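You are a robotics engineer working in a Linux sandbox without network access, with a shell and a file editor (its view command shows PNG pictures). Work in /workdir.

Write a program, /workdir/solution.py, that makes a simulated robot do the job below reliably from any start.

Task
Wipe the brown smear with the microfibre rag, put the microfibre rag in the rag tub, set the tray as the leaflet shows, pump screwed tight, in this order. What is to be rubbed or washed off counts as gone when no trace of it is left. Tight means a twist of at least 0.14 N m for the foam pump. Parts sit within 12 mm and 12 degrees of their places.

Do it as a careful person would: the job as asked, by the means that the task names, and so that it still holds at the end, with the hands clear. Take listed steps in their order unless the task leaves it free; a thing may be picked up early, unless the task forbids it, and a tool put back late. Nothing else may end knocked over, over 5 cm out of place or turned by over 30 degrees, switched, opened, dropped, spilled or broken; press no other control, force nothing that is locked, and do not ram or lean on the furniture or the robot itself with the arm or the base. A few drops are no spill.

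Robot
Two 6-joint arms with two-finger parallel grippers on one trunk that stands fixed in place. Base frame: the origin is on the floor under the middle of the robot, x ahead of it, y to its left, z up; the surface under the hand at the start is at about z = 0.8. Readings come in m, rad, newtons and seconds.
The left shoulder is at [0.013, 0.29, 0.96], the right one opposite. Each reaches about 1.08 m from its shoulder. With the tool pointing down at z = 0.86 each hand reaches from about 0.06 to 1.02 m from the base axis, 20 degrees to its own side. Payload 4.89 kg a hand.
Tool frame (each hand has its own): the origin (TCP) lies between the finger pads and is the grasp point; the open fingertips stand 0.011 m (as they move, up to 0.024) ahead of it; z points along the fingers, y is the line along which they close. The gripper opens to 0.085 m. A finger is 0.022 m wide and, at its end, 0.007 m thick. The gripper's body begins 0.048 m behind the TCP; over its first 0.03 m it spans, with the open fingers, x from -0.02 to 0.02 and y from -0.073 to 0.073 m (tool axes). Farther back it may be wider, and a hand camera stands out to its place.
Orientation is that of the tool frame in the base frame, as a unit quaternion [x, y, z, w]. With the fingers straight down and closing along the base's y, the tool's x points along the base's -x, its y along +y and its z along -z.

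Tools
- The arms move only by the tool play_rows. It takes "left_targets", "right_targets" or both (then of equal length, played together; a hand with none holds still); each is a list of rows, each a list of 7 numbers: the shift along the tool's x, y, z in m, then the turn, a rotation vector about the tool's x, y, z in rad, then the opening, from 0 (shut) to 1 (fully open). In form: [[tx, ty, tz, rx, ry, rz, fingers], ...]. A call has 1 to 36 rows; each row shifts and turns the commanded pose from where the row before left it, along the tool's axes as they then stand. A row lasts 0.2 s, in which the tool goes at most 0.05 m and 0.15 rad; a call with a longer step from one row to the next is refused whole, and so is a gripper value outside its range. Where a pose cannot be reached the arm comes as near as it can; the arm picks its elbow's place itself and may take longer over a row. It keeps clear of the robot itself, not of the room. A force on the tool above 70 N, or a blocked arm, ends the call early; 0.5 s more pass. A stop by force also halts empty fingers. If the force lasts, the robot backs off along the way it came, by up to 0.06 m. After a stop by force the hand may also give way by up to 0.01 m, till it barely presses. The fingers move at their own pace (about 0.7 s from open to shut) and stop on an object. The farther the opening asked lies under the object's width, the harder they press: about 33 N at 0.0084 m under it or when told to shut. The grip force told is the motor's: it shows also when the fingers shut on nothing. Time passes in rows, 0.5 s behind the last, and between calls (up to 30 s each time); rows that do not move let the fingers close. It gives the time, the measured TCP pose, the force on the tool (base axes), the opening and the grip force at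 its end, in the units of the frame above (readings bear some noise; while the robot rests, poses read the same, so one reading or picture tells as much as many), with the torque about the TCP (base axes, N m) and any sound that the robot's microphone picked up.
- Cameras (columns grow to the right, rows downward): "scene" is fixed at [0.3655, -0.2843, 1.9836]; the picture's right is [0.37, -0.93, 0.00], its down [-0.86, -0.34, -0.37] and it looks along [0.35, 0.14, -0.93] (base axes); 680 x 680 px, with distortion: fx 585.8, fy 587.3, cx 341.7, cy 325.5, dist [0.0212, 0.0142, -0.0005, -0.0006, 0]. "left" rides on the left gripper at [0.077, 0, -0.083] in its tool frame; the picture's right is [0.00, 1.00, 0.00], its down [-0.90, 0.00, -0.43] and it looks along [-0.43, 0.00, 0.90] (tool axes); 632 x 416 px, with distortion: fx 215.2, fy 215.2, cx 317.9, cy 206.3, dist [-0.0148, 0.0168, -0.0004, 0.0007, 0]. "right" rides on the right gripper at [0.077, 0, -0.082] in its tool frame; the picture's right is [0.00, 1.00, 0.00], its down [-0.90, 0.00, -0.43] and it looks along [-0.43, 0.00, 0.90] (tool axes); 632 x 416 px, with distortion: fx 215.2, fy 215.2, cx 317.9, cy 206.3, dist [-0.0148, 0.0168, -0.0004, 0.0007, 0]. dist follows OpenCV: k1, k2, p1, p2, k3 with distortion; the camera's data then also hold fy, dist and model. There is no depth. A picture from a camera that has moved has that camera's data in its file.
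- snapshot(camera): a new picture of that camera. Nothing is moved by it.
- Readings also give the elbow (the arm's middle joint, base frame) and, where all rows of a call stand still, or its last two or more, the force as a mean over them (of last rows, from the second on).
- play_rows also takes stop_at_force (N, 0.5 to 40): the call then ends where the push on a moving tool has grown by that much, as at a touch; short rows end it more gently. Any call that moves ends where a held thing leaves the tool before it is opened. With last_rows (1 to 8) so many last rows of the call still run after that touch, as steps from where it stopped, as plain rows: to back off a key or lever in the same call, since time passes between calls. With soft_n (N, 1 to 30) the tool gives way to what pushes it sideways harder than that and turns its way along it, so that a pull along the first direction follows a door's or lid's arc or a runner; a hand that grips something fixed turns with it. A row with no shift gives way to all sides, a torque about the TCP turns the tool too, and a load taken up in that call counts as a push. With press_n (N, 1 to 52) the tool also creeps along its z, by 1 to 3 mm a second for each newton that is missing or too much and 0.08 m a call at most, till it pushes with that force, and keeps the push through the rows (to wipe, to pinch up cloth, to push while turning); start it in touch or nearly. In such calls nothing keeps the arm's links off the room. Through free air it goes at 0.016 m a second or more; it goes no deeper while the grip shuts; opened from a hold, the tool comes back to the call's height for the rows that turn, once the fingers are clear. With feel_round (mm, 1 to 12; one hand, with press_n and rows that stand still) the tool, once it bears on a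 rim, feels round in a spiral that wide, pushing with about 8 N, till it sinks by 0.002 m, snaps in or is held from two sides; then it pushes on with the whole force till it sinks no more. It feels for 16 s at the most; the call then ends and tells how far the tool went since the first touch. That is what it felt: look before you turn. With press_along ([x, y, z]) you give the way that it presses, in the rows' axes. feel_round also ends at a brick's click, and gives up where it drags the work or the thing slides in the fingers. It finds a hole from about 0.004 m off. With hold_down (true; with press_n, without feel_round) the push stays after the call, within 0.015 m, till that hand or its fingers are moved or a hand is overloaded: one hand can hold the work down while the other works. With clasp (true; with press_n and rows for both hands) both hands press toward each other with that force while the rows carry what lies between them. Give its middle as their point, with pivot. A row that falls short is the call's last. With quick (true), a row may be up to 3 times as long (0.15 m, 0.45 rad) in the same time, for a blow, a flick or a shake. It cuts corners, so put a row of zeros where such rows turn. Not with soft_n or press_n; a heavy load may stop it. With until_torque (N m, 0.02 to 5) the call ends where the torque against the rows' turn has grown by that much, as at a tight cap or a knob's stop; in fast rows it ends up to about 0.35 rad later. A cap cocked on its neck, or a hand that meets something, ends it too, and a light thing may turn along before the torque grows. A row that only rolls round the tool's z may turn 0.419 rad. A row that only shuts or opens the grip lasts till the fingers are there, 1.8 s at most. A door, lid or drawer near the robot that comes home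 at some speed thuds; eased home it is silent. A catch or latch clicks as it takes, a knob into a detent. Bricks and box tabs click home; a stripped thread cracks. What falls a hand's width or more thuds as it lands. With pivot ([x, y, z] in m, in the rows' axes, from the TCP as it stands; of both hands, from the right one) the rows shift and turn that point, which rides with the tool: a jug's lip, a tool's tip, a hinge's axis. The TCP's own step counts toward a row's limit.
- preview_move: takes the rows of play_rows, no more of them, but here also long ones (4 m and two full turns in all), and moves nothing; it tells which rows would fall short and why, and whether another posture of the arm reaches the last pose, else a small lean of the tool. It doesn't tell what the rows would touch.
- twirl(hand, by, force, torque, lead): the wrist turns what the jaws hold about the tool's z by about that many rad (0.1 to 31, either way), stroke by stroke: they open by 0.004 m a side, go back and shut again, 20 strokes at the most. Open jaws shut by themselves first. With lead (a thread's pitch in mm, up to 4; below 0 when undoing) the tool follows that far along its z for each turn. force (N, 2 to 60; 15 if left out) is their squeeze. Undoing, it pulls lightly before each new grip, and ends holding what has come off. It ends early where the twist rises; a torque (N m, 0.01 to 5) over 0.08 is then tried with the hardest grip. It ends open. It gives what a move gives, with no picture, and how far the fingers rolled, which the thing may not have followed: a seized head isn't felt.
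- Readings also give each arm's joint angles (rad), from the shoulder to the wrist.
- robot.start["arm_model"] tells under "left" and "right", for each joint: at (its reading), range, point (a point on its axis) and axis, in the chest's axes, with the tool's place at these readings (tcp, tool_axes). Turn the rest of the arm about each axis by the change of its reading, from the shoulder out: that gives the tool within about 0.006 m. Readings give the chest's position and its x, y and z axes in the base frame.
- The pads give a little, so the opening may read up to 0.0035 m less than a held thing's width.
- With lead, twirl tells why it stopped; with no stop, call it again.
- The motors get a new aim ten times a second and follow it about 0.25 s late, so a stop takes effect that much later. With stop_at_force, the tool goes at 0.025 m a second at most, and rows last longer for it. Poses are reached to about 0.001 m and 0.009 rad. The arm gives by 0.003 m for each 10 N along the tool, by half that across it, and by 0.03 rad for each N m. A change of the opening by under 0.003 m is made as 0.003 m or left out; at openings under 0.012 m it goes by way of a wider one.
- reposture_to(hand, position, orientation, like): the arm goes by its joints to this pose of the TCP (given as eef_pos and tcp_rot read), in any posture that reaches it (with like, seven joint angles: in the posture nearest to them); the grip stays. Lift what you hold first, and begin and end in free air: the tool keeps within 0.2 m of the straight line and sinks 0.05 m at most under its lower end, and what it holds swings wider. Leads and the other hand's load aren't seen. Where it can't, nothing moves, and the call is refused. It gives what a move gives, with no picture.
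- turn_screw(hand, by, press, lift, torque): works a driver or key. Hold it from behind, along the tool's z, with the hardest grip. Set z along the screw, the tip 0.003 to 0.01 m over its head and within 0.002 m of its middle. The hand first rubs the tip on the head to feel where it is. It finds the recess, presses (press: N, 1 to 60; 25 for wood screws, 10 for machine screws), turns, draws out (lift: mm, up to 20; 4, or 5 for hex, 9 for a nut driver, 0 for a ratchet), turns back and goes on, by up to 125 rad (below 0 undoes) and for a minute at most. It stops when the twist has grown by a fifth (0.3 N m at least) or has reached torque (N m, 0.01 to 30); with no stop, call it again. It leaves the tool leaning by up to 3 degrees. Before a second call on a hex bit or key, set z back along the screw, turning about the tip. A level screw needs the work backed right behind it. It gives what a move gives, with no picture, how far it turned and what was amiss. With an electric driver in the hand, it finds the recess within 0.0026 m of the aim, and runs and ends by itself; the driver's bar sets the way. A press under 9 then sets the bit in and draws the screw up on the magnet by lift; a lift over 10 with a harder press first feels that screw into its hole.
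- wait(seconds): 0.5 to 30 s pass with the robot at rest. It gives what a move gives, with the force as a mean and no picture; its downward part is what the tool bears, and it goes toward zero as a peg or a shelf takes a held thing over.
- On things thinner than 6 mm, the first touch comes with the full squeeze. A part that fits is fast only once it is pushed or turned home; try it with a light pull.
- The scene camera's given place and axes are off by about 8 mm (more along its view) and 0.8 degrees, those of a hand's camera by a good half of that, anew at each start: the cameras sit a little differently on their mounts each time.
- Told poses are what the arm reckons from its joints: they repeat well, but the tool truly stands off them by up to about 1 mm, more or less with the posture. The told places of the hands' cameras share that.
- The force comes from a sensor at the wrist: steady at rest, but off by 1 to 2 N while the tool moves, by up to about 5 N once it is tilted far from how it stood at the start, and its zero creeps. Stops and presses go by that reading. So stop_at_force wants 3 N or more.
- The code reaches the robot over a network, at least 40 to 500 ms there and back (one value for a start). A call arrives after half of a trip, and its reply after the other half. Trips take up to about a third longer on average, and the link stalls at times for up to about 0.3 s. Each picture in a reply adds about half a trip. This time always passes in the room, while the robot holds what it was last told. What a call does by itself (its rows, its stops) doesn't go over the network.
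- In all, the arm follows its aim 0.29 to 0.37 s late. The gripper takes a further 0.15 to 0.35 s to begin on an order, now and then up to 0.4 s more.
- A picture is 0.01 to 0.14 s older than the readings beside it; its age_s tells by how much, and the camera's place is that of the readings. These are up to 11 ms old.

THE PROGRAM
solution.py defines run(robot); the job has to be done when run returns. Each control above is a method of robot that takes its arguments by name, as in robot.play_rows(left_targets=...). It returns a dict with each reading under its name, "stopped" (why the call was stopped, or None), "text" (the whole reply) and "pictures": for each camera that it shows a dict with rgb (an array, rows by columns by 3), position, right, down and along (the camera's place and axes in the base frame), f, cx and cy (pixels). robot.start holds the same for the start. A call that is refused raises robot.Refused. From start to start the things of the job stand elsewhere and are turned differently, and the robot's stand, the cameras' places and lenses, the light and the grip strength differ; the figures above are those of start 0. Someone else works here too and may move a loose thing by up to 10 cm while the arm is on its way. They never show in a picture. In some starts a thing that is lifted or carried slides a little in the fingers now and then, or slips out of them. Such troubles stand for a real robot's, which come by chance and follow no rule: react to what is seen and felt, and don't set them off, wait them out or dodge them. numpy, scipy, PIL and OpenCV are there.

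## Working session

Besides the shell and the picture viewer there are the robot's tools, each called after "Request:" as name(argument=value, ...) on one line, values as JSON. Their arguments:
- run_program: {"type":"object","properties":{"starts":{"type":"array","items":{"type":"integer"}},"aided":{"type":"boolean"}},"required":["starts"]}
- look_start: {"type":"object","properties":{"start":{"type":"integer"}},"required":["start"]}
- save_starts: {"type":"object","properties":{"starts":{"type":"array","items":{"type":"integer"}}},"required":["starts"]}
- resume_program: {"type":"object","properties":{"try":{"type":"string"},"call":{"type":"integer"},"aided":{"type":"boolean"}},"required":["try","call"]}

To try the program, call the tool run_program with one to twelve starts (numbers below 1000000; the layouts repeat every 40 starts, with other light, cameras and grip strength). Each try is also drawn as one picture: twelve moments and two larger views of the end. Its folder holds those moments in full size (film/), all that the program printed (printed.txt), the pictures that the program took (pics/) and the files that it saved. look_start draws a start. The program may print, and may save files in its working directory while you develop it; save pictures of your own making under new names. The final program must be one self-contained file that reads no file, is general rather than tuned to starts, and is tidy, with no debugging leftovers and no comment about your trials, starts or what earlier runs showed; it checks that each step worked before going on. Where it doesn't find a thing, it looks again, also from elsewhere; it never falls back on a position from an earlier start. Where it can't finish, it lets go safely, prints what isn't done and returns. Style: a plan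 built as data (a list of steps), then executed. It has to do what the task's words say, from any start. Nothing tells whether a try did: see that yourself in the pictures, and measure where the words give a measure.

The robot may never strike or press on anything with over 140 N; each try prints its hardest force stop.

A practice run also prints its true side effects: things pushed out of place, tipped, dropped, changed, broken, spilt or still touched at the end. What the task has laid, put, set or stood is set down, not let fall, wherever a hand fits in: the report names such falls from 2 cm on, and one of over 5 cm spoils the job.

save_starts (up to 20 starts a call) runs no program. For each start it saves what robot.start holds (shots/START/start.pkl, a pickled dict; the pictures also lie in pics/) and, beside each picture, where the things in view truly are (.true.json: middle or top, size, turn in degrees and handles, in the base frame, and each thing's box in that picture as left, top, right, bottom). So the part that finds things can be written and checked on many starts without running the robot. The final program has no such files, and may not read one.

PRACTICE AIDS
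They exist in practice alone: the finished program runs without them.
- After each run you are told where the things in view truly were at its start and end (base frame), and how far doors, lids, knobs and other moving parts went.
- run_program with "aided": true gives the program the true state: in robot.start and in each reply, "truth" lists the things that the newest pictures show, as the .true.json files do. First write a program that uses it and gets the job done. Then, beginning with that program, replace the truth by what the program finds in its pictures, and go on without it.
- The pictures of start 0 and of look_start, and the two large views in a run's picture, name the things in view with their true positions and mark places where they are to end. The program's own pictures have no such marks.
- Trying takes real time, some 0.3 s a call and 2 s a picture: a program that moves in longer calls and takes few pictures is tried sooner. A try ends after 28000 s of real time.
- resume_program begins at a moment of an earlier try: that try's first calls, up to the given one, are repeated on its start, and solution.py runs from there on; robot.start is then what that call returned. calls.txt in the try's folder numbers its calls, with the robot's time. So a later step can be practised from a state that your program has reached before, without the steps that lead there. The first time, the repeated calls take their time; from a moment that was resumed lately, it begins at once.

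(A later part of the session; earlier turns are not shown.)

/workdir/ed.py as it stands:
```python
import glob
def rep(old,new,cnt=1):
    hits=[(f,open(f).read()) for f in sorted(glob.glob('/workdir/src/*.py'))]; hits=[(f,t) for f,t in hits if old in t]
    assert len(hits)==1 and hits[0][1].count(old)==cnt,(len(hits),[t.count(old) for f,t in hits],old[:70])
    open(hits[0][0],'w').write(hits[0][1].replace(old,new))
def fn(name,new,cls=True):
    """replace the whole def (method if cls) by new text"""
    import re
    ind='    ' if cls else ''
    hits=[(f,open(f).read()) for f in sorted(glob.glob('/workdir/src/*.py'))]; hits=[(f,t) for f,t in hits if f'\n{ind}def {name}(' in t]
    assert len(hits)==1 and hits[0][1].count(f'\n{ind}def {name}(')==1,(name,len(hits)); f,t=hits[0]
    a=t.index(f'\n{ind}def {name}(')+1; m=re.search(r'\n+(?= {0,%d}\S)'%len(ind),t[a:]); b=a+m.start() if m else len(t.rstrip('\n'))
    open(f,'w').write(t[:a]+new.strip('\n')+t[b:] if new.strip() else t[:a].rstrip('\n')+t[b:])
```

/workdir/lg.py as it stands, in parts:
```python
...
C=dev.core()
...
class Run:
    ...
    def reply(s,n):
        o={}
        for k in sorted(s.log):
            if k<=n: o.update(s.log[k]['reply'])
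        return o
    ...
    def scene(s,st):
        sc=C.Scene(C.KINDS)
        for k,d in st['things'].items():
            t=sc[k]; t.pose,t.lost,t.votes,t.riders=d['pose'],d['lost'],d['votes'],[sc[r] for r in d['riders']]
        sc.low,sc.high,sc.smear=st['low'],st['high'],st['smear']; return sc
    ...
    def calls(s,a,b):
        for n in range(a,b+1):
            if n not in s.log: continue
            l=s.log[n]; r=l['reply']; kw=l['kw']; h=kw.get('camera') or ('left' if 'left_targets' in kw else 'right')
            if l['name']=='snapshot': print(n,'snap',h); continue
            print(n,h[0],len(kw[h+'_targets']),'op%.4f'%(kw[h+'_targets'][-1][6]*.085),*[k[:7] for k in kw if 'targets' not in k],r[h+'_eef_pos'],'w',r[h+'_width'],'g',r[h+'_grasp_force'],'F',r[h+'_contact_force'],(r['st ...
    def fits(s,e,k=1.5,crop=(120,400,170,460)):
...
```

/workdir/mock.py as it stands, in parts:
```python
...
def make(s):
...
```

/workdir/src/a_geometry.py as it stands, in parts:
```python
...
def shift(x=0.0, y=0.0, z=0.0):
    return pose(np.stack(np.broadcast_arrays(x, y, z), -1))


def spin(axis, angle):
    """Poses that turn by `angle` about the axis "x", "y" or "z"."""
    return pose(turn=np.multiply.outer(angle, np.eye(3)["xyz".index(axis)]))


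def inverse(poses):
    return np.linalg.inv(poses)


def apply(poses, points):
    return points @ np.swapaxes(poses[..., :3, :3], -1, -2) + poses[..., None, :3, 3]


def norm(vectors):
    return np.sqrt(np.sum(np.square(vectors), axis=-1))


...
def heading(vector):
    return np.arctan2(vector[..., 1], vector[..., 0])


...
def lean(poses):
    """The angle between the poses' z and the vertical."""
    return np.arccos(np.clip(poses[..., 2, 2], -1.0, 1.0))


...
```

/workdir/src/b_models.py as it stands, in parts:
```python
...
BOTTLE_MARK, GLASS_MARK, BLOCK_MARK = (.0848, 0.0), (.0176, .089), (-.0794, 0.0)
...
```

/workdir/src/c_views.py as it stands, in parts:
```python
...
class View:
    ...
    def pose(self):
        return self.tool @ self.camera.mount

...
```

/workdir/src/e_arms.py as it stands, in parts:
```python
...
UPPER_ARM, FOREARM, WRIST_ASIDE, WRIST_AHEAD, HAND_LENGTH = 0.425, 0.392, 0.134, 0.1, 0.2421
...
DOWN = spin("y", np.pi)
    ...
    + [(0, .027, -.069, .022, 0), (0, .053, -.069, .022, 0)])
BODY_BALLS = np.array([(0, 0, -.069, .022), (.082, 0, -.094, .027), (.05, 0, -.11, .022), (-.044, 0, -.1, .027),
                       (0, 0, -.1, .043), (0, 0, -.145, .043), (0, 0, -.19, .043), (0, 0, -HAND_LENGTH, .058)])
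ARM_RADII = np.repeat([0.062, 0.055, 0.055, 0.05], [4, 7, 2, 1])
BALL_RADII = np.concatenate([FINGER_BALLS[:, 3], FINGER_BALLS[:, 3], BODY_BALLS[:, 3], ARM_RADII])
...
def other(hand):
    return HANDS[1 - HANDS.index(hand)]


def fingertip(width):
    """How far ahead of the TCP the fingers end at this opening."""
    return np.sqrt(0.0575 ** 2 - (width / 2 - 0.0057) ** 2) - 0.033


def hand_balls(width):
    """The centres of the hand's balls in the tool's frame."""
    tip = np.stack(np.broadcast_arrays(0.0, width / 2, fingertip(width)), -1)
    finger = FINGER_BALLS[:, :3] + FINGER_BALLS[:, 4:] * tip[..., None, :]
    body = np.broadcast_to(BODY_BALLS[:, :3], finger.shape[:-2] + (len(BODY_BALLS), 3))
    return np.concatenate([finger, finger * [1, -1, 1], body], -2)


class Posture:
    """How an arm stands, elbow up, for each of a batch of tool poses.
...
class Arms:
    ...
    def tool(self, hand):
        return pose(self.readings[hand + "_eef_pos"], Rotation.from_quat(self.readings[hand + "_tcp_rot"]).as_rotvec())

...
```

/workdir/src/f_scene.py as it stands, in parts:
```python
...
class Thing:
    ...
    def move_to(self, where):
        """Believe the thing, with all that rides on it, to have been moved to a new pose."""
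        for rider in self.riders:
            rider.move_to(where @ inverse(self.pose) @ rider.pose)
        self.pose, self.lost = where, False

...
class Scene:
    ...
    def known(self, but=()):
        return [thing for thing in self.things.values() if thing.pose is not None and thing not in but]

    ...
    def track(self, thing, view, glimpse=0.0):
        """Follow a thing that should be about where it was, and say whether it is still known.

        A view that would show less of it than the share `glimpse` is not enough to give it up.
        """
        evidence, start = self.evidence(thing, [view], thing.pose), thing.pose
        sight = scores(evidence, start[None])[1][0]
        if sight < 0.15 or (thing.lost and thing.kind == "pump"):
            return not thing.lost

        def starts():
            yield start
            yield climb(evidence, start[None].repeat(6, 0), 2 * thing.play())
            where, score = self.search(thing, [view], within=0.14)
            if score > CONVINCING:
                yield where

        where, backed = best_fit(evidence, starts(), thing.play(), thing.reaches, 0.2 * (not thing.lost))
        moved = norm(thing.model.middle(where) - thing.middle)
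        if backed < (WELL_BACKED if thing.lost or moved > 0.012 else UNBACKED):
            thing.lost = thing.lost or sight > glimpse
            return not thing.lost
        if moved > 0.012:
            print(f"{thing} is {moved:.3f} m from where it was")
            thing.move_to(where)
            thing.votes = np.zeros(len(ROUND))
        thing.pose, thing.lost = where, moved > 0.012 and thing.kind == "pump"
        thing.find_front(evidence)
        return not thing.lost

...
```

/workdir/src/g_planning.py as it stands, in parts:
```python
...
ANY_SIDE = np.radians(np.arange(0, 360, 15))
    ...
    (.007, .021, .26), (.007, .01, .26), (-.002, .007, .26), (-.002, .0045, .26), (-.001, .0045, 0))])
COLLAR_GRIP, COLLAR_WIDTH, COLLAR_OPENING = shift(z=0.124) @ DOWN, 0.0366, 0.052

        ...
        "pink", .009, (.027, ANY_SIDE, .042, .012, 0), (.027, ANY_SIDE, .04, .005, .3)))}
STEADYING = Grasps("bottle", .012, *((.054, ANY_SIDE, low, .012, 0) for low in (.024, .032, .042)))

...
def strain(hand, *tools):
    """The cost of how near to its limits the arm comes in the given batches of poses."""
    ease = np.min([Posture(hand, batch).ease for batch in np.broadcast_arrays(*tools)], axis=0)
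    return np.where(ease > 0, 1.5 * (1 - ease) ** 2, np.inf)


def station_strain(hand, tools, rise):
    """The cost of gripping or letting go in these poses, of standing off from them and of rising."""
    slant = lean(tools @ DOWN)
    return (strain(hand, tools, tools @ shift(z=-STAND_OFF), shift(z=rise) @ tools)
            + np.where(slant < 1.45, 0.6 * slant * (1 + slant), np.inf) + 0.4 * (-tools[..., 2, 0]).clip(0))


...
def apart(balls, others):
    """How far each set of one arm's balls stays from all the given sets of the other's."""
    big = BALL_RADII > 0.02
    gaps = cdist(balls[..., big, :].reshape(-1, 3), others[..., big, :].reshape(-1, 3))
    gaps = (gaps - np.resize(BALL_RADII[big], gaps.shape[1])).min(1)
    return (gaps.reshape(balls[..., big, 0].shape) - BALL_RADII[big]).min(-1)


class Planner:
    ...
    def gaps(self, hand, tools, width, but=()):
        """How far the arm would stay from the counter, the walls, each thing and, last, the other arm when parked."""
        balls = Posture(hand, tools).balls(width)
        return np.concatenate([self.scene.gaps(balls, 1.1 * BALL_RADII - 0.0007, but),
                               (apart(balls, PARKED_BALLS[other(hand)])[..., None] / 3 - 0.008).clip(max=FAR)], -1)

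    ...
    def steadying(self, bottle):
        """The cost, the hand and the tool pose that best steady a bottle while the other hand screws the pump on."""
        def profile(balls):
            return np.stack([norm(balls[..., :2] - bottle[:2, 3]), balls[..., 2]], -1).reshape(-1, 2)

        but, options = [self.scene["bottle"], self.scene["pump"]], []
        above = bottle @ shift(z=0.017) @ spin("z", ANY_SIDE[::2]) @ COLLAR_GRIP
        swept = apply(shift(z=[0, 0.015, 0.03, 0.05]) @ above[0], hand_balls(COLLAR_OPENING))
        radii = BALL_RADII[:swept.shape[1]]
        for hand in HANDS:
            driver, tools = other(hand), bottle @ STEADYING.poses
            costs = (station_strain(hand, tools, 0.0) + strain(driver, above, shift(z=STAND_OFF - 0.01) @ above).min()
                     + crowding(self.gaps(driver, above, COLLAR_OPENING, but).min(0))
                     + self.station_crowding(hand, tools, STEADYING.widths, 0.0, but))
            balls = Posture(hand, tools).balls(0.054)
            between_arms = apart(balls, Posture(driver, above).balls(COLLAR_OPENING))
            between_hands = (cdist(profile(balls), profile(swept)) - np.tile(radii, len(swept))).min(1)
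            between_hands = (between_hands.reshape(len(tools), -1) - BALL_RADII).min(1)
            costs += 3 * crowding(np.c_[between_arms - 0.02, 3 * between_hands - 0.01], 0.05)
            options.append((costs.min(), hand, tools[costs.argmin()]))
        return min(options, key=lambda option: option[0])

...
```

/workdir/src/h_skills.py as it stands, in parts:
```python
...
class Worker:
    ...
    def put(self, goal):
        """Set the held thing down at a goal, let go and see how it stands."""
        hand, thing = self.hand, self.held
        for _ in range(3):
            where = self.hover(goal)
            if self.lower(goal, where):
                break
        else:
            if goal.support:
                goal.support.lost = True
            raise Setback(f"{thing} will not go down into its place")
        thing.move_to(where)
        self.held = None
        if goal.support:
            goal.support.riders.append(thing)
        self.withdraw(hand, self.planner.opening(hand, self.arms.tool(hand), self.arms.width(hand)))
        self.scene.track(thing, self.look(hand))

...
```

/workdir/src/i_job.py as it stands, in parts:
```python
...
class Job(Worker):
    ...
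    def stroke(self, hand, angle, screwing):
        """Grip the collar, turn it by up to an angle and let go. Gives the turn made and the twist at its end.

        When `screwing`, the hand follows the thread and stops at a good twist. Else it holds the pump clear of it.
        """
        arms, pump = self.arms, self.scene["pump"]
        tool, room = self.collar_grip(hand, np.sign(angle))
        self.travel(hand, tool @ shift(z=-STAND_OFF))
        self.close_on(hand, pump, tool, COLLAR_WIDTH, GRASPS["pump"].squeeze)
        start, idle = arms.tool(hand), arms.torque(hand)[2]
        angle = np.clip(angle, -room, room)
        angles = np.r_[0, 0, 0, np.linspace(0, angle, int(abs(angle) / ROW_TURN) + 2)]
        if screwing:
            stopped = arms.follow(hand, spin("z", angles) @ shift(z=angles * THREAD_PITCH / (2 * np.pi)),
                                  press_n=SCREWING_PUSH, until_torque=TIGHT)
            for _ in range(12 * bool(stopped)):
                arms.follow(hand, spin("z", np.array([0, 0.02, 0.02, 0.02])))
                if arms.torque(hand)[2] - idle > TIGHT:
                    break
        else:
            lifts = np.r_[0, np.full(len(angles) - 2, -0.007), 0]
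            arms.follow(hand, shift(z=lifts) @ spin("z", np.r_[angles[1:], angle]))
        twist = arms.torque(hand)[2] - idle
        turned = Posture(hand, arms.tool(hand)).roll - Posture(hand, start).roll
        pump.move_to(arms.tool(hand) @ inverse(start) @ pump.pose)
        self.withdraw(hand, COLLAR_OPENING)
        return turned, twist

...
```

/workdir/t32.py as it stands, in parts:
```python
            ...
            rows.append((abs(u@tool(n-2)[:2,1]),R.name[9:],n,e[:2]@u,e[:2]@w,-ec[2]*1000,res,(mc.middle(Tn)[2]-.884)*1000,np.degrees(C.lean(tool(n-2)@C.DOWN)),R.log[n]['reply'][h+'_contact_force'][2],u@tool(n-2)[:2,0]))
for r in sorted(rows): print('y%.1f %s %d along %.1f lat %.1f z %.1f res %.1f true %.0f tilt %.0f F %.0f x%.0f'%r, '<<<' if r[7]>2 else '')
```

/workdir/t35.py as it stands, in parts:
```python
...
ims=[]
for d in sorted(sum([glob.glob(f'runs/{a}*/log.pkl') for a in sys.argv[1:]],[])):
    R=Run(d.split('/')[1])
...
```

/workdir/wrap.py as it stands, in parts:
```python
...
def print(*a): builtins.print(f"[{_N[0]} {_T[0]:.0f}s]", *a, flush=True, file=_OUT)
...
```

View /workdir/v/a.png

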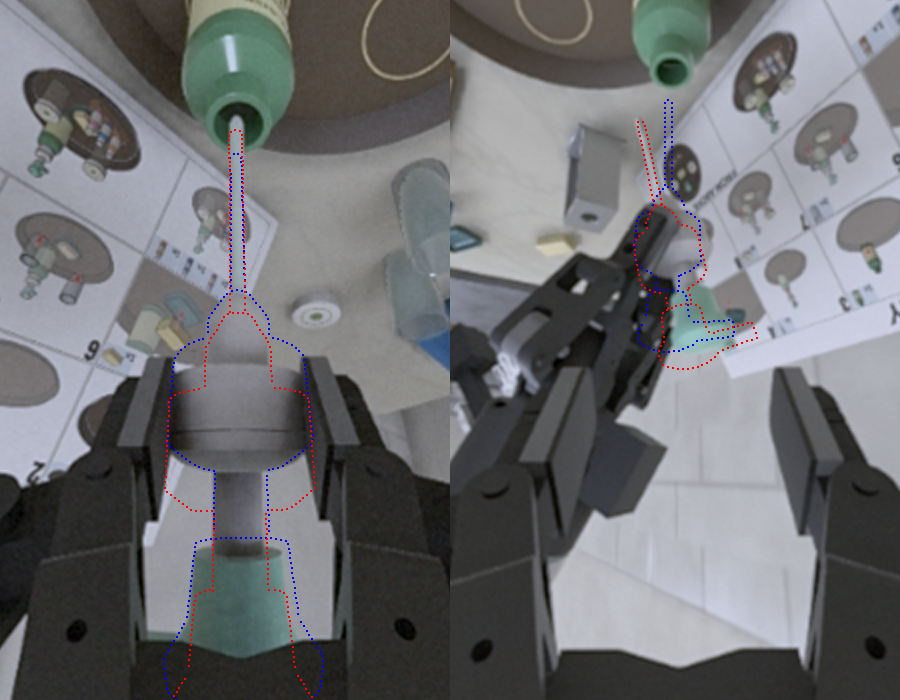

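```bash
cd /workdir && export OMP_NUM_THREADS=1 && python - <<'EOF'
from ed import *
rep('''        """Set the held thing down at a goal, let go and see how it stands."""''','''        """Set the held thing down at a goal, let go and see how it stands. On the counter the pump may roll away."""''')
rep('''        thing.move_to(where)
        self.held = None
''','''        thing.move_to(where)
        self.held, thing.lost = None, thing.kind == "pump" and not goal.support
''')
EOF
(python mock.py 'range(0,40,2)' > m0.txt 2>&1 &) ; python mock.py 'range(1,40,2)' > m1.txt 2>&1; sleep 25; cat m0.txt m1.txt | sed 's/l>tub; //g; s/bottle@0.08//' | cut -c1-200
```

```text
0 215s cpu 12 ease 0.3 ; setback (screw the pump tight): the two hands cannot get at the bottle
2 212s cpu 19 ease 0.8 ; pump:r c6.0 t16; pump w0.025 c6.0 t16 out[-0. -0.]; setback (screw the pump tight): the two hands cannot get at the bottle
4 213s cpu 14 ease 1.0 ; setback (screw the pump tight): the two hands cannot get at the bottle
6 244s cpu 13 ease 1.0 drag tub [0.   0.04]; drag tub [-0.   -0.04]; ; setback (screw the pump tight): the two hands cannot get at the bottle
8 212s cpu 12 ease 0.9 ; setback (screw the pump tight): the two hands cannot get at the bottle
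10 240s cpu 12 ease 1.0 drag tub [-0.    0.04]; drag tub [ 0.   -0.04]; ; setback (screw the pump tight): the two hands cannot get at the bottle
12 208s cpu 12 ease 0.8 ; setback (screw the pump tight): the two hands cannot get at the bottle
14 235s cpu 14 ease 0.1 ; pump:r c3.0 t16; pump w0.0366 c3.0 t16 out[-0. -0.]; setback (screw the pump tight): the two hands cannot get at the bottle
16 211s cpu 12 ease 0.6 ; setback (screw the pump tight): the two hands cannot get at the bottle
18 251s cpu 20 ease 1.0 ; pump:r c2.5 t3 aside; setback (screw the pump tight): the two hands cannot get at the bottle
20 210s cpu 13 ease 0.9 ; pump:r c2.5 t8; pump w0.0366 c2.5 t8 out[-0.  0.]; setback (screw the pump tight): the two hands cannot get at the bottle
22 212s cpu 23 ease 0.8 ; pump:r c5.3 t36; pump w0.0314 c5.3 t36 out[-0.09  0.08]; setback (screw the pump tight): the two hands cannot get at the bottle
24 212s cpu 12 ease 0.8 ; setback (screw the pump tight): the two hands cannot get at the bottle
26 210s cpu 13 ease 0.5 ; pump:r c2.6 t23; pump w0.0366 c2.6 t23 out[-0. -0.]; setback (screw the pump tight): the two hands cannot get at the bottle
28 268s cpu 19 ease 0.0 bottle:r c1.3 t20 aside; bottle@0.51; ; pump:r c3.8 t23; pump w0.0366 c3.8 t23 out[-0.  0.]; setback (screw the pump tight): the two hands cannot get at the bottle
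30 215s cpu 12 ease 1.0 ; setback (screw the pump tight): the two hands cannot get at the bottle
32 210s cpu 13 ease 0.7 ; pump:r c3.2 t36; pump w0.0366 c3.2 t36 out[0. 0.]; setback (screw the pump tight): the two hands cannot get at the bottle
34 282s cpu 22 ease 0.0 ; pump:r c2.7 t22 aside; pump w0.0366 c2.7 t22 out[-0. -0.]; setback (screw the pump tight): the two hands cannot get at the bottle
36 210s cpu 16 ease -0.1 ; pump:r c2.5 t16; pump w0.0366 c2.5 t16 out[ 0. -0.]; setback (screw the pump tight): the two hands cannot get at the bottle
38 232s cpu 13 ease 0.8 ; setback (screw the pump tight): the two hands cannot get at the bottle
1 243s cpu 17 ease 0.7 ; pump:r c2.0 t2 aside; setback (screw the pump tight): the two hands cannot get at the bottle
3 269s cpu 16 ease 1.0 drag tray [-0.01 -0.04]; drag tray [-0.01 -0.04]; drag tray [0.02 0.08]; ; pump:r c2.4 t7 aside; setback (screw the pump tight): the two hands cannot get at the bottle
5 216s cpu 11 ease 0.4 ; setback (screw the pump tight): the two hands cannot get at the bottle
7 231s cpu 12 ease 1.0 ; setback (screw the pump tight): the two hands cannot get at the bottle
9 229s cpu 12 ease 1.0 ; setback (screw the pump tight): the two hands cannot get at the bottle
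11 212s cpu 12 ease 0.5 ; pump:r c3.3 t15; pump w0.0366 c3.3 t15 out[ 0. -0.]; setback (screw the pump tight): the two hands cannot get at the bottle
13 217s cpu 13 ease 0.3 ; pump:r c2.8 t30; pump w0.0366 c2.8 t30 out[-0.04 -0.04]; setback (screw the pump tight): the two hands cannot get at the bottle
15 212s cpu 14 ease 1.0 ; pump w0.0366 c2.2 t43 out[-0.05 -0.11]; setback (screw the pump tight): the two hands cannot get at the bottle
17 191s cpu 18 ease 1.0 ; pump:r c3.9 t26; pump w0.0366 c3.9 t26 out[-0.12  0.  ]; setback (screw the pump tight): the two hands cannot get at the bottle
19 206s cpu 14 ease -0.0 ; pump:r c3.3 t30; pump w0.0366 c3.3 t30 out[-0. -0.]; setback (screw the pump tight): the two hands cannot get at the bottle
21 218s cpu 17 ease 0.6 drag tub [0.02 0.03]; drag tub [-0.02 -0.03]; ; pump:r c5.4 t12; pump w0.025 c5.4 t12 out[ 0. -0.]; setback (screw the pump tight): the two hands cannot get at the bottle
23 230s cpu 13 ease 0.7 ; setback (screw the pump tight): the two hands cannot get at the bottle
25 237s cpu 15 ease 0.3 bottle:r c1.5 t30 aside; bottle@0.53; ; setback (screw the pump tight): the two hands cannot get at the bottle
27 215s cpu 12 ease 1.0 ; setback (screw the pump tight): the two hands cannot get at the bottle
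29 256s cpu 13 ease 0.8 drag tub [-0.    0.04]; drag tub [-0.    0.04]; drag tub [ 0.01 -0.08]; ; setback (screw the pump tight): the two hands cannot get at the bottle
31 237s cpu 14 ease 0.9 ; pump w0.0366 c2.5 t43 out[-0.06  0.1 ]; setback (screw the pump tight): the two hands cannot get at the bottle
33 241s cpu 13 ease 0.3 ; setback (screw the pump tight): the two hands cannot get at the bottle
35 210s cpu 14 ease 0.4 ; setback (screw the pump tight): the two hands cannot get at the bottle
37 237s cpu 16 ease 0.1 bottle:r c1.6 t30 aside; bottle@0.46; ; setback (screw the pump tight): the two hands cannot get at the bottle
39 249s cpu 19 ease 0.7 ; pump:r c7.8 t33 aside; pump w0.0366 c7.8 t33 out[ 0. -0.]; setback (screw the pump tight): the two hands cannot get at the bottle
```

```bash
cd /workdir && export OMP_NUM_THREADS=1 && cat > t37.py <<'EOF'
from lg import *
np.set_printoptions(precision=3,suppress=True,linewidth=200)
for d in sorted(sum([glob.glob(f'runs/{a}*/log.pkl') for a in sys.argv[1:]],[])):
    R=Run(d.split('/')[1]); ns=[n for n,l in R.log.items() if 'until_torque' in l['kw']]
    if not ns: continue
    n=ns[0]; dr='left' if 'left_targets' in R.log[n]['kw'] else 'right'; h=C.other(dr); r=R.reply(n)
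    T=lambda h:C.pose(r[h+'_eef_pos'],C.Rotation.from_quat(r[h+'_tcp_rot']).as_rotvec())
    S,D=T(h),T(dr); D[2,3]=.945
    b=C.apply(D@C.spin('z',C.ROUND),C.hand_balls(C.COLLAR_OPENING)); loc=C.apply(C.inverse(S),b.reshape(-1,3)).reshape(b.shape)
    g=C.norm((np.abs(loc-[-.045,0,-.1])-[.015,.017,.018]).clip(0))-C.BALL_RADII[:b.shape[1]]
    gb=C.norm(loc-[-.044,0,-.1])-.027-C.BALL_RADII[:b.shape[1]]
    print(R.name,h,'tilt %.0f'%np.degrees(C.lean(S@C.DOWN)),S[:3,3],S[:3,0],'box gap %.4f ball %.4f'%(g.min(),gb.min()),g.min(0).argmin(), 'Fmax steady',max(C.norm(np.array(R.reply(k)[h+'_contact_force'])-R.reply(ns[0]-4)[h+'_contact_force']) for k in range(ns[0]-3,ns[-1]+5)).round(1))
EOF
python t37.py 029 028
```

```text
028_start1042 left tilt 60 [ 0.699 -0.136  0.856] [ 0.27   0.418 -0.867] box gap 0.0067 ball -0.0001 13 Fmax steady 1.9
028_start1043 left tilt 60 [0.711 0.064 0.866] [-0.414 -0.272 -0.869] box gap 0.0014 ball -0.0056 10 Fmax steady 3.3
028_start1046 left tilt 60 [ 0.775 -0.016  0.866] [ 0.201  0.463 -0.863] box gap -0.0001 ball -0.0076 14 Fmax steady 3.0
028_start1052 right tilt 60 [ 0.716 -0.05   0.865] [-0.358 -0.349 -0.866] box gap 0.0008 ball -0.0066 10 Fmax steady 2.4
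028_start1061 left tilt 60 [ 0.75  -0.104  0.856] [ 0.245  0.435 -0.866] box gap 0.0069 ball -0.0002 9 Fmax steady 5.0
028_start1062 left tilt 60 [ 0.791 -0.019  0.856] [ 0.202  0.451 -0.869] box gap 0.0072 ball 0.0007 9 Fmax steady 4.7
028_start1066 left tilt 60 [ 0.797 -0.029  0.865] [-0.494 -0.071 -0.867] box gap 0.0018 ball -0.0054 10 Fmax steady 3.6
029_start1040 left tilt 60 [ 0.778 -0.147  0.865] [-0.484  0.118 -0.867] box gap 0.0008 ball -0.0063 10 Fmax steady 2.1
029_start1041 left tilt 60 [ 0.746 -0.1    0.866] [-0.481 -0.135 -0.866] box gap 0.0006 ball -0.0062 14 Fmax steady 2.7
029_start1045 left tilt 60 [ 0.64  -0.095  0.856] [ 0.228  0.44  -0.868] box gap 0.0072 ball 0.0003 9 Fmax steady 6.2
029_start1047 left tilt 60 [0.668 0.011 0.866] [-0.486 -0.124 -0.865] box gap 0.0007 ball -0.0061 10 Fmax steady 4.1
029_start1050 left tilt 60 [ 0.802 -0.019  0.867] [-0.485 -0.103 -0.868] box gap 0.0000 ball -0.0065 14 Fmax steady 3.9
029_start1057 left tilt 60 [ 0.705 -0.155  0.855] [ 0.284  0.41  -0.867] box gap 0.0057 ball -0.0007 13 Fmax steady 6.3
029_start1067 left tilt 60 [ 0.612 -0.206  0.865] [-0.482 -0.14  -0.865] box gap 0.0012 ball -0.0054 10 Fmax steady 2.7
029_start1072 left tilt 60 [ 0.82  -0.04   0.866] [-0.482 -0.15  -0.863] box gap -0.0001 ball -0.0065 10 Fmax steady 3.4
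```

```bash
cd /workdir && export OMP_NUM_THREADS=1 && python - <<'EOF'
from ed import *
rep('''BODY_BALLS = np.array([(0, 0, -.069, .022), (.082, 0, -.094, .027), (.05, 0, -.11, .022), (-.044, 0, -.1, .027),
                       (0, 0, -.1, .043), (0, 0, -.145, .043), (0, 0, -.19, .043), (0, 0, -HAND_LENGTH, .058)])''',
'''BODY_BALLS = np.array([(0, 0, -.069, .022), (.082, 0, -.094, .027), (.05, 0, -.11, .022),
                       (-.047, 0, -.092, .02), (-.047, 0, -.108, .02),
                       (0, 0, -.1, .043), (0, 0, -.145, .043), (0, 0, -.19, .043), (0, 0, -HAND_LENGTH, .058)])''')
rep('(.054, ANY_SIDE, low, .012, 0) for low in (.024, .032, .042)','(.054, ANY_SIDE, low, .008, 0) for low in (.026, .034, .042)')
rep('3 * between_hands - 0.01]','3 * between_hands]')
EOF
cat > t38.py <<'EOF'
from mock import *
np.set_printoptions(precision=3,suppress=True,linewidth=200)
for s in range(0,40,3):
    j=make(s); tray=j.scene['tray']; j.scene['tub'].pose=j.scene['tub'].pose
    places = C.shift(C.BOTTLE_MARK[0] - np.array([0, 0.04, 0.08, 0.12]), 0, C.TRAY_FLOOR); o=[]
    for pl in places:
        c,h,S=j.planner.steadying(tray.pose@pl); D=tray.pose@pl@C.shift(z=.017)@C.COLLAR_GRIP
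        b=C.apply(D@C.spin('z',C.ROUND),C.hand_balls(C.COLLAR_OPENING)); loc=C.apply(C.inverse(S),b.reshape(-1,3)).reshape(b.shape)
        g=C.norm((np.abs(loc-[-.045,0,-.1])-[.015,.017,.018]).clip(0))-C.BALL_RADII[:b.shape[1]]
        o.append('%.1f %s t%.0f z%.3f x%.0f gap %.0f'%(c,h[0],np.degrees(C.lean(S@C.DOWN)),S[2,3],S[2,0],g.min()*1000))
    print(s,' | '.join(o))
EOF
python t38.py
```

```text
0 inf l t110 z0.839 x-1 gap 95 | inf l t110 z0.839 x-1 gap 95 | inf l t110 z0.839 x-1 gap 95 | inf l t110 z0.839 x-1 gap 95
3 4.4 r t60 z0.858 x-1 gap 9 | inf l t110 z0.839 x-1 gap 95 | inf l t110 z0.839 x-1 gap 95 | inf l t110 z0.839 x-1 gap 95
6 inf l t110 z0.839 x-1 gap 95 | inf l t110 z0.839 x-1 gap 95 | inf l t110 z0.839 x-1 gap 95 | inf l t110 z0.839 x-1 gap 95
9 4.1 l t60 z0.858 x-1 gap 9 | inf l t110 z0.839 x-1 gap 95 | inf l t110 z0.839 x-1 gap 95 | inf l t110 z0.839 x-1 gap 95
12 4.4 l t60 z0.858 x-1 gap 9 | inf l t110 z0.839 x-1 gap 95 | inf l t110 z0.839 x-1 gap 95 | inf l t110 z0.839 x-1 gap 95
15 5.3 r t60 z0.858 x-1 gap 9 | inf l t110 z0.839 x-1 gap 95 | inf l t110 z0.839 x-1 gap 95 | inf l t110 z0.839 x-1 gap 95
18 inf l t110 z0.839 x-1 gap 95 | inf l t110 z0.839 x-1 gap 95 | inf l t110 z0.839 x-1 gap 95 | inf l t110 z0.839 x-1 gap 95
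21 4.1 l t60 z0.858 x-1 gap 9 | inf l t110 z0.839 x-1 gap 95 | inf l t110 z0.839 x-1 gap 95 | inf l t110 z0.839 x-1 gap 95
24 4.3 l t60 z0.858 x-1 gap 9 | inf l t110 z0.839 x-1 gap 95 | inf l t110 z0.839 x-1 gap 95 | inf l t110 z0.839 x-1 gap 95
27 7.0 r t60 z0.858 x-1 gap 9 | inf l t110 z0.839 x-1 gap 95 | inf l t110 z0.839 x-1 gap 95 | inf l t110 z0.839 x-1 gap 95
30 inf l t110 z0.839 x-1 gap 95 | inf l t110 z0.839 x-1 gap 95 | inf l t110 z0.839 x-1 gap 95 | inf l t110 z0.839 x-1 gap 95
33 inf l t110 z0.839 x-1 gap 95 | inf l t110 z0.839 x-1 gap 95 | inf l t110 z0.839 x-1 gap 95 | inf l t110 z0.839 x-1 gap 95
36 5.5 l t60 z0.858 x-1 gap 9 | inf l t110 z0.839 x-1 gap 95 | inf l t110 z0.839 x-1 gap 95 | inf l t110 z0.839 x-1 gap 95
39 inf l t110 z0.839 x-1 gap 95 | inf l t110 z0.839 x-1 gap 95 | inf l t110 z0.839 x-1 gap 95 | inf l t110 z0.839 x-1 gap 95
```

```bash
cd /workdir && export OMP_NUM_THREADS=1 && cat > t39.py <<'EOF'
from mock import *
np.set_printoptions(precision=4,suppress=True,linewidth=200)
j=make(0); tray=j.scene['tray']; bottle=tray.pose@C.shift(C.BOTTLE_MARK[0],0,C.TRAY_FLOOR); but=[j.scene['bottle'],j.scene['pump']]
def profile(balls): return np.stack([C.norm(balls[..., :2] - bottle[:2, 3]), balls[..., 2]], -1).reshape(-1, 2)
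above = bottle @ C.shift(z=0.017) @ C.spin("z", C.ANY_SIDE[::2]) @ C.COLLAR_GRIP
for op in (.052,.0366):
  swept = C.apply(C.shift(z=[0, 0.015, 0.03, 0.05]) @ above[0], C.hand_balls(op)); radii=C.BALL_RADII[:swept.shape[1]]
  for bite in (.012,.006):
    for tilt in (55,60,65,-80,-90):
      o=[]
      for z in (.856,.862,.868,.88):
        t=np.radians(tilt); tools=bottle@C.shift(z=z-.804-(C.fingertip(.054)-bite)*np.cos(t))@C.spin('z',C.ANY_SIDE)@C.spin('y',t)@C.DOWN@C.shift(z=bite-C.fingertip(.054))
        if tools[0,2,0]*tilt>0: tools=tools@C.spin('z',np.pi)
        balls=C.Posture('left',tools).balls(.054)
        bh=(C.cdist(profile(balls), profile(swept)) - np.tile(radii, len(swept))).min(1); bh=(bh.reshape(len(tools), -1) - C.BALL_RADII)[:,:46].min(1)
        g=j.scene.gaps(balls[:,:46],1.1*C.BALL_RADII[:46]-.0007,but)[:,[0,3]].min(1)
        o.append('z%.3f hands %.0f tray %.0f'%(z,bh.max()*1000,g.max()*1000))
      print(op,bite,tilt,' | '.join(o))
EOF
python t39.py
```

```text
0.052 0.012 55 z0.856 hands -6 tray 14 | z0.862 hands -11 tray 20 | z0.868 hands -16 tray 26 | z0.880 hands -21 tray 38
0.052 0.012 60 z0.856 hands 2 tray 3 | z0.862 hands -2 tray 9 | z0.868 hands -6 tray 15 | z0.880 hands -12 tray 27
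0.052 0.012 65 z0.856 hands 11 tray -8 | z0.862 hands 7 tray -2 | z0.868 hands 3 tray 4 | z0.880 hands -3 tray 16
0.052 0.012 -80 z0.856 hands 7 tray 4 | z0.862 hands 5 tray 10 | z0.868 hands 4 tray 16 | z0.880 hands -4 tray 26
0.052 0.012 -90 z0.856 hands 28 tray -12 | z0.862 hands 25 tray -6 | z0.868 hands 23 tray -0 | z0.880 hands 18 tray 12
0.052 0.006 55 z0.856 hands -3 tray 14 | z0.862 hands -8 tray 20 | z0.868 hands -12 tray 26 | z0.880 hands -16 tray 38
0.052 0.006 60 z0.856 hands 6 tray 3 | z0.862 hands 1 tray 9 | z0.868 hands -2 tray 15 | z0.880 hands -7 tray 27
0.052 0.006 65 z0.856 hands 15 tray -8 | z0.862 hands 11 tray -2 | z0.868 hands 7 tray 4 | z0.880 hands 2 tray 16
0.052 0.006 -80 z0.856 hands 13 tray 4 | z0.862 hands 11 tray 10 | z0.868 hands 8 tray 16 | z0.880 hands 2 tray 28
0.052 0.006 -90 z0.856 hands 34 tray -12 | z0.862 hands 31 tray -6 | z0.868 hands 29 tray -0 | z0.880 hands 23 tray 12
0.0366 0.012 55 z0.856 hands -3 tray 14 | z0.862 hands -7 tray 20 | z0.868 hands -11 tray 26 | z0.880 hands -13 tray 38
0.0366 0.012 60 z0.856 hands 6 tray 3 | z0.862 hands 2 tray 9 | z0.868 hands -1 tray 15 | z0.880 hands -5 tray 27
0.0366 0.012 65 z0.856 hands 15 tray -8 | z0.862 hands 11 tray -2 | z0.868 hands 8 tray 4 | z0.880 hands 4 tray 16
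0.0366 0.012 -80 z0.856 hands 14 tray 4 | z0.862 hands 10 tray 10 | z0.868 hands 6 tray 16 | z0.880 hands -1 tray 26
0.0366 0.012 -90 z0.856 hands 34 tray -12 | z0.862 hands 32 tray -6 | z0.868 hands 27 tray -0 | z0.880 hands 20 tray 12
0.0366 0.006 55 z0.856 hands 0 tray 14 | z0.862 hands -3 tray 20 | z0.868 hands -6 tray 26 | z0.880 hands -9 tray 38
0.0366 0.006 60 z0.856 hands 10 tray 3 | z0.862 hands 6 tray 9 | z0.868 hands 3 tray 15 | z0.880 hands -1 tray 27
0.0366 0.006 65 z0.856 hands 19 tray -8 | z0.862 hands 16 tray -2 | z0.868 hands 13 tray 4 | z0.880 hands 8 tray 16
0.0366 0.006 -80 z0.856 hands 18 tray 4 | z0.862 hands 14 tray 10 | z0.868 hands 10 tray 16 | z0.880 hands 5 tray 28
0.0366 0.006 -90 z0.856 hands 39 tray -12 | z0.862 hands 36 tray -6 | z0.868 hands 32 tray -0 | z0.880 hands 26 tray 12
```

```bash
cd /workdir && export OMP_NUM_THREADS=1 && python - <<'EOF'
from ed import *
rep('(.054, ANY_SIDE, low, .008, 0) for low in (.026, .034, .042)','(.054, ANY_SIDE, low, .007, 0) for low in (.034, .041)')
rep('3 * between_hands]','3 * between_hands + 0.012]')
rep('@ DOWN, 0.0366, 0.052','@ DOWN, 0.0366, 0.05')
EOF
python t38.py; git status 2>/dev/null | head -1; cp -r src src_tmp; rm -r src; cp -r src_bak27 src; python t38.py; rm -r src; mv src_tmp src
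```

```text
0 4.2 l t60 z0.865 x-1 gap 4 | 4.2 l t60 z0.865 x-1 gap 4 | inf l t110 z0.846 x-1 gap 92 | 6.9 l t60 z0.865 x-1 gap 4
3 3.2 r t60 z0.858 x-1 gap 10 | 4.2 l t60 z0.865 x-1 gap 4 | inf l t110 z0.846 x-1 gap 92 | 5.1 r t60 z0.865 x-1 gap 4
6 inf l t110 z0.846 x-1 gap 92 | inf l t110 z0.846 x-1 gap 92 | inf l t110 z0.846 x-1 gap 92 | inf l t110 z0.846 x-1 gap 92
9 2.9 l t60 z0.858 x-1 gap 10 | 4.2 l t60 z0.865 x-1 gap 4 | inf l t110 z0.846 x-1 gap 92 | 5.5 l t60 z0.865 x-1 gap 4
12 3.2 l t60 z0.858 x-1 gap 10 | 4.2 l t60 z0.865 x-1 gap 4 | inf l t110 z0.846 x-1 gap 92 | 6.3 r t60 z0.865 x-1 gap 4
15 4.1 r t60 z0.858 x-1 gap 10 | 4.2 l t60 z0.865 x-1 gap 4 | inf l t110 z0.846 x-1 gap 92 | 5.9 l t60 z0.865 x-1 gap 4
18 4.2 l t60 z0.865 x-1 gap 4 | 4.2 l t60 z0.865 x-1 gap 4 | inf l t110 z0.846 x-1 gap 92 | 6.9 l t60 z0.865 x-1 gap 4
21 2.9 l t60 z0.858 x-1 gap 10 | 4.2 l t60 z0.865 x-1 gap 4 | inf l t110 z0.846 x-1 gap 92 | 5.8 l t60 z0.865 x-1 gap 4
24 3.1 l t60 z0.858 x-1 gap 10 | 4.2 l t60 z0.865 x-1 gap 4 | inf l t110 z0.846 x-1 gap 92 | 5.4 l t60 z0.865 x-1 gap 4
27 4.2 l t60 z0.865 x-1 gap 4 | 4.2 l t60 z0.865 x-1 gap 4 | inf l t110 z0.846 x-1 gap 92 | 5.0 l t60 z0.865 x-1 gap 4
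30 4.2 l t60 z0.865 x-1 gap 4 | 4.2 l t60 z0.865 x-1 gap 4 | inf l t110 z0.846 x-1 gap 92 | 7.0 r t60 z0.865 x-1 gap 4
33 4.2 l t60 z0.865 x-1 gap 4 | 4.2 l t60 z0.865 x-1 gap 4 | inf l t110 z0.846 x-1 gap 92 | inf l t110 z0.846 x-1 gap 92
36 4.3 l t60 z0.858 x-1 gap 10 | 4.2 l t60 z0.865 x-1 gap 4 | inf l t110 z0.846 x-1 gap 92 | 6.4 l t60 z0.865 x-1 gap 4
39 4.2 l t60 z0.865 x-1 gap 4 | 4.2 l t60 z0.865 x-1 gap 4 | inf l t110 z0.846 x-1 gap 92 | 7.1 r t60 z0.865 x-1 gap 4
0 2.6 l t60 z0.866 x-1 gap 1 | 2.6 l t60 z0.866 x-1 gap 1 | 5.9 l t50 z0.858 x-1 gap -9 | 4.4 l t60 z0.866 x-1 gap 1
3 2.6 l t60 z0.866 x-1 gap 1 | 2.6 l t60 z0.866 x-1 gap 1 | 5.9 l t50 z0.858 x-1 gap -9 | 2.6 r t60 z0.866 x-1 gap 1
6 inf l t110 z0.840 x-1 gap 92 | inf l t110 z0.840 x-1 gap 92 | 6.9 l t50 z0.858 x-1 gap -9 | 5.4 l t50 z0.850 x-1 gap -6
9 2.3 l t60 z0.856 x-1 gap 7 | 2.6 l t60 z0.866 x-1 gap 1 | 5.9 l t50 z0.858 x-1 gap -9 | 3.2 l t60 z0.866 x-1 gap 1
12 2.6 r t60 z0.866 x-1 gap 1 | 2.6 r t60 z0.866 x-1 gap 1 | 5.9 l t50 z0.858 x-1 gap -9 | 4.0 l t60 z0.866 x-1 gap 1
15 2.6 r t60 z0.866 x-1 gap 1 | 2.6 l t60 z0.866 x-1 gap 1 | 5.9 l t50 z0.858 x-1 gap -9 | 3.5 l t60 z0.866 x-1 gap 1
18 2.6 l t60 z0.866 x-1 gap 1 | 2.6 l t60 z0.866 x-1 gap 1 | 5.9 l t50 z0.858 x-1 gap -9 | 4.5 l t60 z0.866 x-1 gap 1
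21 2.3 l t60 z0.856 x-1 gap 7 | 2.6 l t60 z0.866 x-1 gap 1 | 5.9 l t50 z0.858 x-1 gap -9 | 3.4 l t60 z0.866 x-1 gap 1
24 2.5 l t60 z0.856 x-1 gap 7 | 2.6 l t60 z0.866 x-1 gap 1 | 5.9 l t50 z0.858 x-1 gap -9 | 3.0 l t60 z0.866 x-1 gap 1
27 2.6 l t60 z0.866 x-1 gap 1 | 2.6 l t60 z0.866 x-1 gap 1 | 5.9 l t50 z0.858 x-1 gap -9 | 2.6 l t60 z0.866 x-1 gap 1
30 2.6 l t60 z0.866 x-1 gap 1 | 2.6 l t60 z0.866 x-1 gap 1 | 5.9 l t50 z0.858 x-1 gap -9 | 5.5 l t50 z0.850 x-1 gap -6
33 2.6 l t60 z0.866 x-1 gap 1 | 2.6 l t60 z0.866 x-1 gap 1 | 5.9 l t50 z0.858 x-1 gap -9 | 5.4 l t50 z0.850 x-1 gap -6
36 2.8 r t60 z0.866 x-1 gap 1 | 2.6 l t60 z0.866 x-1 gap 1 | 5.9 l t50 z0.858 x-1 gap -9 | 4.1 l t60 z0.866 x-1 gap 1
39 2.6 l t60 z0.866 x-1 gap 1 | 2.6 l t60 z0.866 x-1 gap 1 | 5.9 l t50 z0.858 x-1 gap -9 | 5.9 l t50 z0.858 x-1 gap -9
```

```bash
cd /workdir && export OMP_NUM_THREADS=1 && cat > t40.py <<'EOF'
from mock import *
np.set_printoptions(precision=2,suppress=True,linewidth=220)
j=make(6); p=j.planner; tray=j.scene['tray']; print(tray.pose[:3,3]); but=[j.scene['bottle'],j.scene['pump']]
names=['counter','back','left']+[t.name for t in j.scene.known(but)]+['arm']
for k in (0,2,3):
  bottle=tray.pose@C.shift(C.BOTTLE_MARK[0]-.04*k,0,C.TRAY_FLOOR); above = bottle @ C.shift(z=0.017) @ C.spin("z", C.ANY_SIDE[::2]) @ C.COLLAR_GRIP
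  for hand in C.HANDS:
    dr=C.other(hand); tools=bottle@C.STEADYING.poses; tools=tools[(abs(np.degrees(C.lean(tools@C.DOWN))-60)<1)&(tools[:,2,0]<0)&(tools[:,2,3]>.86)]
    g=p.gaps(hand,tools,.063,but); st=C.station_strain(hand,tools,0.); ba=C.apart(C.Posture(hand, tools).balls(0.054),C.Posture(dr, above).balls(C.COLLAR_OPENING))
    print(k,hand,'driver',C.strain(dr, above, C.shift(z=C.STAND_OFF - 0.01) @ above).min(),[(round(np.degrees(C.heading(-t[:3,2]))),round(float(s),1),names[a.argmin()][:7],round(a.min()*1000),round(b*1000)) for t,s,a,b in zip(tools,st,g,ba) if np.isfinite(s)])
for s in range(40):
    j=make(s); tray=j.scene['tray']; print(s,tray.pose[:2,3],np.array([j.planner.steadying(tray.pose@C.shift(C.BOTTLE_MARK[0]-.04*k,0,C.TRAY_FLOOR))[0] for k in range(4)]),end='; ')
EOF
python t40.py
```

```text
[ 0.81 -0.02  0.8 ]
0 left driver inf [(-173, 1.6, 'tray', 8, 44), (-158, 1.6, 'tray', 8, 46), (-143, 1.6, 'tray', 8, 44), (82, 1.7, 'tray', 0, 46), (97, 1.6, 'tray', -10, 44), (112, 1.6, 'tray', -10, 46), (127, 1.6, 'tray', -1, 44), (142, 1.6, 'tray', 8, 46), (157, 1.6, 'tray', 8, 44), (172, 1.6, 'tray', 8, 46)]
0 right driver inf [(-173, 1.6, 'blue mi', -5, 44), (-158, 1.6, 'blue mi', -43, 46), (-143, 1.6, 'blue mi', -37, 44), (-128, 1.6, 'blue mi', -30, 46), (-113, 1.6, 'blue mi', -7, 44), (-98, 1.6, 'tray', -10, 46), (-83, 1.7, 'tray', -10, 44), (142, 1.6, 'tray', 8, 46), (157, 1.6, 'tray', 8, 44), (172, 1.6, 'tray', 8, 46)]
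2 left driver 0.9342594568067073 [(-173, 1.6, 'tray', -8, 44), (-158, 1.6, 'tray', -8, 46), (-143, 1.6, 'tray', -8, 44), (-128, 1.7, 'tray', -9, 1), (67, 2.2, 'tray', -10, 44), (82, 1.7, 'tray', -10, 46), (97, 1.6, 'tray', -10, 44), (112, 1.6, 'tray', -9, 46), (127, 1.6, 'tray', -9, 44), (142, 1.6, 'tray', -9, 46), (157, 1.6, 'tray', -8, 44), (172, 1.6, 'tray', -8, 46)]
2 right driver inf [(-173, 1.6, 'tray', -8, 44), (-158, 1.6, 'tray', -8, 46), (-143, 1.6, 'tray', -8, 44), (-128, 1.6, 'tray', -9, 46), (-113, 1.6, 'blue mi', -10, 44), (-98, 1.7, 'tray', -9, 46), (-83, 1.7, 'tray', -10, 44), (-68, 1.8, 'tray', -10, 46), (127, 1.7, 'tray', -9, 6), (142, 1.6, 'tray', -9, 46), (157, 1.6, 'tray', -8, 44), (172, 1.6, 'tray', -8, 46)]
3 left driver 0.0 [(-173, 1.6, 'tray', -5, 44), (-158, 1.6, 'tray', -5, 46), (-143, 1.6, 'tray', -7, 44), (-128, 1.7, 'tray', -9, -6), (67, 1.6, 'tray', -3, 44), (82, 1.7, 'tray', -8, 46), (97, 1.6, 'tray', -10, 44), (112, 1.6, 'tray', -10, 46), (127, 1.6, 'tray', -10, 44), (142, 1.6, 'tray', -9, 46), (157, 1.6, 'tray', -7, 44), (172, 1.6, 'tray', -5, 46)]
3 right driver 0.10938849353131777 [(-173, 1.6, 'tray', -5, 44), (-158, 1.6, 'tray', -5, 46), (-143, 1.6, 'tray', -7, 44), (-128, 1.6, 'tray', -9, 46), (-113, 1.6, 'tray', -10, 44), (-98, 1.7, 'tray', -10, 46), (-83, 1.7, 'tray', -10, 44), (-68, 1.6, 'tray', -8, 46), (127, 1.7, 'tray', -10, 1), (142, 1.6, 'tray', -9, 46), (157, 1.6, 'tray', -7, 44), (172, 1.6, 'tray', -5, 46)]
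0 [ 0.7  -0.15] [4.21 4.21  inf 6.95]; 1 [ 0.67 -0.1 ] [4.21 4.21  inf 5.96]; 2 [ 0.61 -0.14] [2.87 4.21  inf 5.83]; 3 [0.64 0.09] [3.21 4.21  inf 5.1 ]; 4 [ 0.64 -0.09] [3.42 4.21  inf 6.24]; 5 [ 0.56 -0.11] [2.87 4.21  inf 5.4 ]; 6 [ 0.81 -0.02] [inf inf inf inf]; 7 [0.58 0.01] [3.31 4.21  inf 5.82]; 8 [ 0.7  -0.14] [4.21 4.21  inf 5.71]; 9 [ 0.6 -0.1] [2.87 4.21  inf 5.51]; 10 [ 0.72 -0.01] [4.75 4.21  inf 6.64]; 11 [ 0.67 -0.1 ] [4.21 4.21  inf 6.25]; 12 [ 0.64 -0.04] [3.2  4.21  inf 6.27]; 13 [ 0.63 -0.11] [4.21 4.21  inf 5.79]; 14 [ 0.66 -0.1 ] [4.21 4.21  inf 6.16]; 15 [ 0.59 -0.12] [4.05 4.21  inf 5.85]; 16 [ 0.7  -0.03] [2.87 4.21  inf 5.72]; 17 [ 0.62 -0.15] [2.88 4.21  inf 5.83]; 18 [ 0.71 -0.05] [4.21 4.21  inf 6.87]; 19 [ 0.71 -0.1 ] [4.21 4.21  inf 7.15]; 20 [ 0.7  -0.16] [4.21 4.21  inf 6.81]; 21 [ 0.66 -0.11] [2.89 4.21  inf 5.76]; 22 [ 0.7  -0.03] [2.87 4.21  inf 5.93]; 23 [ 0.74 -0.15] [4.21 4.21  inf 7.84]; 24 [ 0.63 -0.18] [3.11 4.21  inf 5.45]; 25 [ 0.76 -0.12] [4.44 4.21  inf  inf]; 26 [ 0.76 -0.03] [ inf 4.3   inf 7.25]; 27 [ 0.54 -0.21] [4.21 4.21  inf 5.03]; 28 [ 0.76 -0.21] [4.31 4.31  inf  inf]; 29 [ 0.72 -0.07] [4.21 4.21  inf 6.89]; 30 [ 0.72 -0.08] [4.21 4.21  inf 7.01]; 31 [ 0.67 -0.04] [4.21 4.21  inf 6.18]; 32 [ 0.78 -0.04] [ inf 5.32  inf  inf]; 33 [ 0.73 -0.22] [4.21 4.21  inf  inf]; 34 [ 0.78 -0.12] [5.13 4.21  inf  inf]; 35 [ 0.69 -0.15] [4.21 4.21  inf  inf]; 36 [ 0.71 -0.  ] [4.26 4.21  inf 6.4 ]; 37 [ 0.71 -0.17] [4.21 4.21  inf 5.93]; 38 [ 0.69 -0.15] [4.21 4.21  inf 6.21]; 39 [ 0.72 -0.1 ] [4.21 4.21  inf 7.09]; 
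```

```bash
cd /workdir && export OMP_NUM_THREADS=1 && python - <<'EOF'
from ed import *
rep('for low in (.034, .041)','for low in (.034, .041, .049, .058)')
EOF
sed -i 's/range(0,40,3)/(0,3,6,25,26,28,32,34)/' t38.py; python t38.py
```

```text
0 3.3 l t70 z0.879 x-1 gap 15 | 3.5 l t70 z0.879 x-1 gap 15 | inf l t110 z0.846 x-1 gap 92 | 6.9 l t60 z0.865 x-1 gap 4
3 2.8 r t70 z0.879 x-1 gap 15 | 3.4 l t70 z0.879 x-1 gap 15 | inf l t110 z0.846 x-1 gap 92 | 5.1 r t60 z0.865 x-1 gap 4
6 inf l t110 z0.846 x-1 gap 92 | inf l t110 z0.846 x-1 gap 92 | inf l t110 z0.846 x-1 gap 92 | inf l t110 z0.846 x-1 gap 92
25 4.3 l t70 z0.879 x-1 gap 15 | 3.4 l t70 z0.879 x-1 gap 15 | inf l t110 z0.846 x-1 gap 92 | inf l t110 z0.846 x-1 gap 92
26 inf l t110 z0.846 x-1 gap 92 | 3.5 l t70 z0.879 x-1 gap 15 | inf l t110 z0.846 x-1 gap 92 | 7.2 r t60 z0.865 x-1 gap 4
28 4.3 l t60 z0.865 x-1 gap 4 | 4.2 l t70 z0.879 x-1 gap 15 | inf l t110 z0.846 x-1 gap 92 | inf l t110 z0.846 x-1 gap 92
32 inf l t110 z0.846 x-1 gap 92 | 4.5 l t70 z0.879 x-1 gap 15 | inf l t110 z0.846 x-1 gap 92 | inf l t110 z0.846 x-1 gap 92
34 5.1 l t60 z0.865 x-1 gap 4 | 3.4 l t70 z0.879 x-1 gap 15 | inf l t110 z0.846 x-1 gap 92 | inf l t110 z0.846 x-1 gap 92
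```

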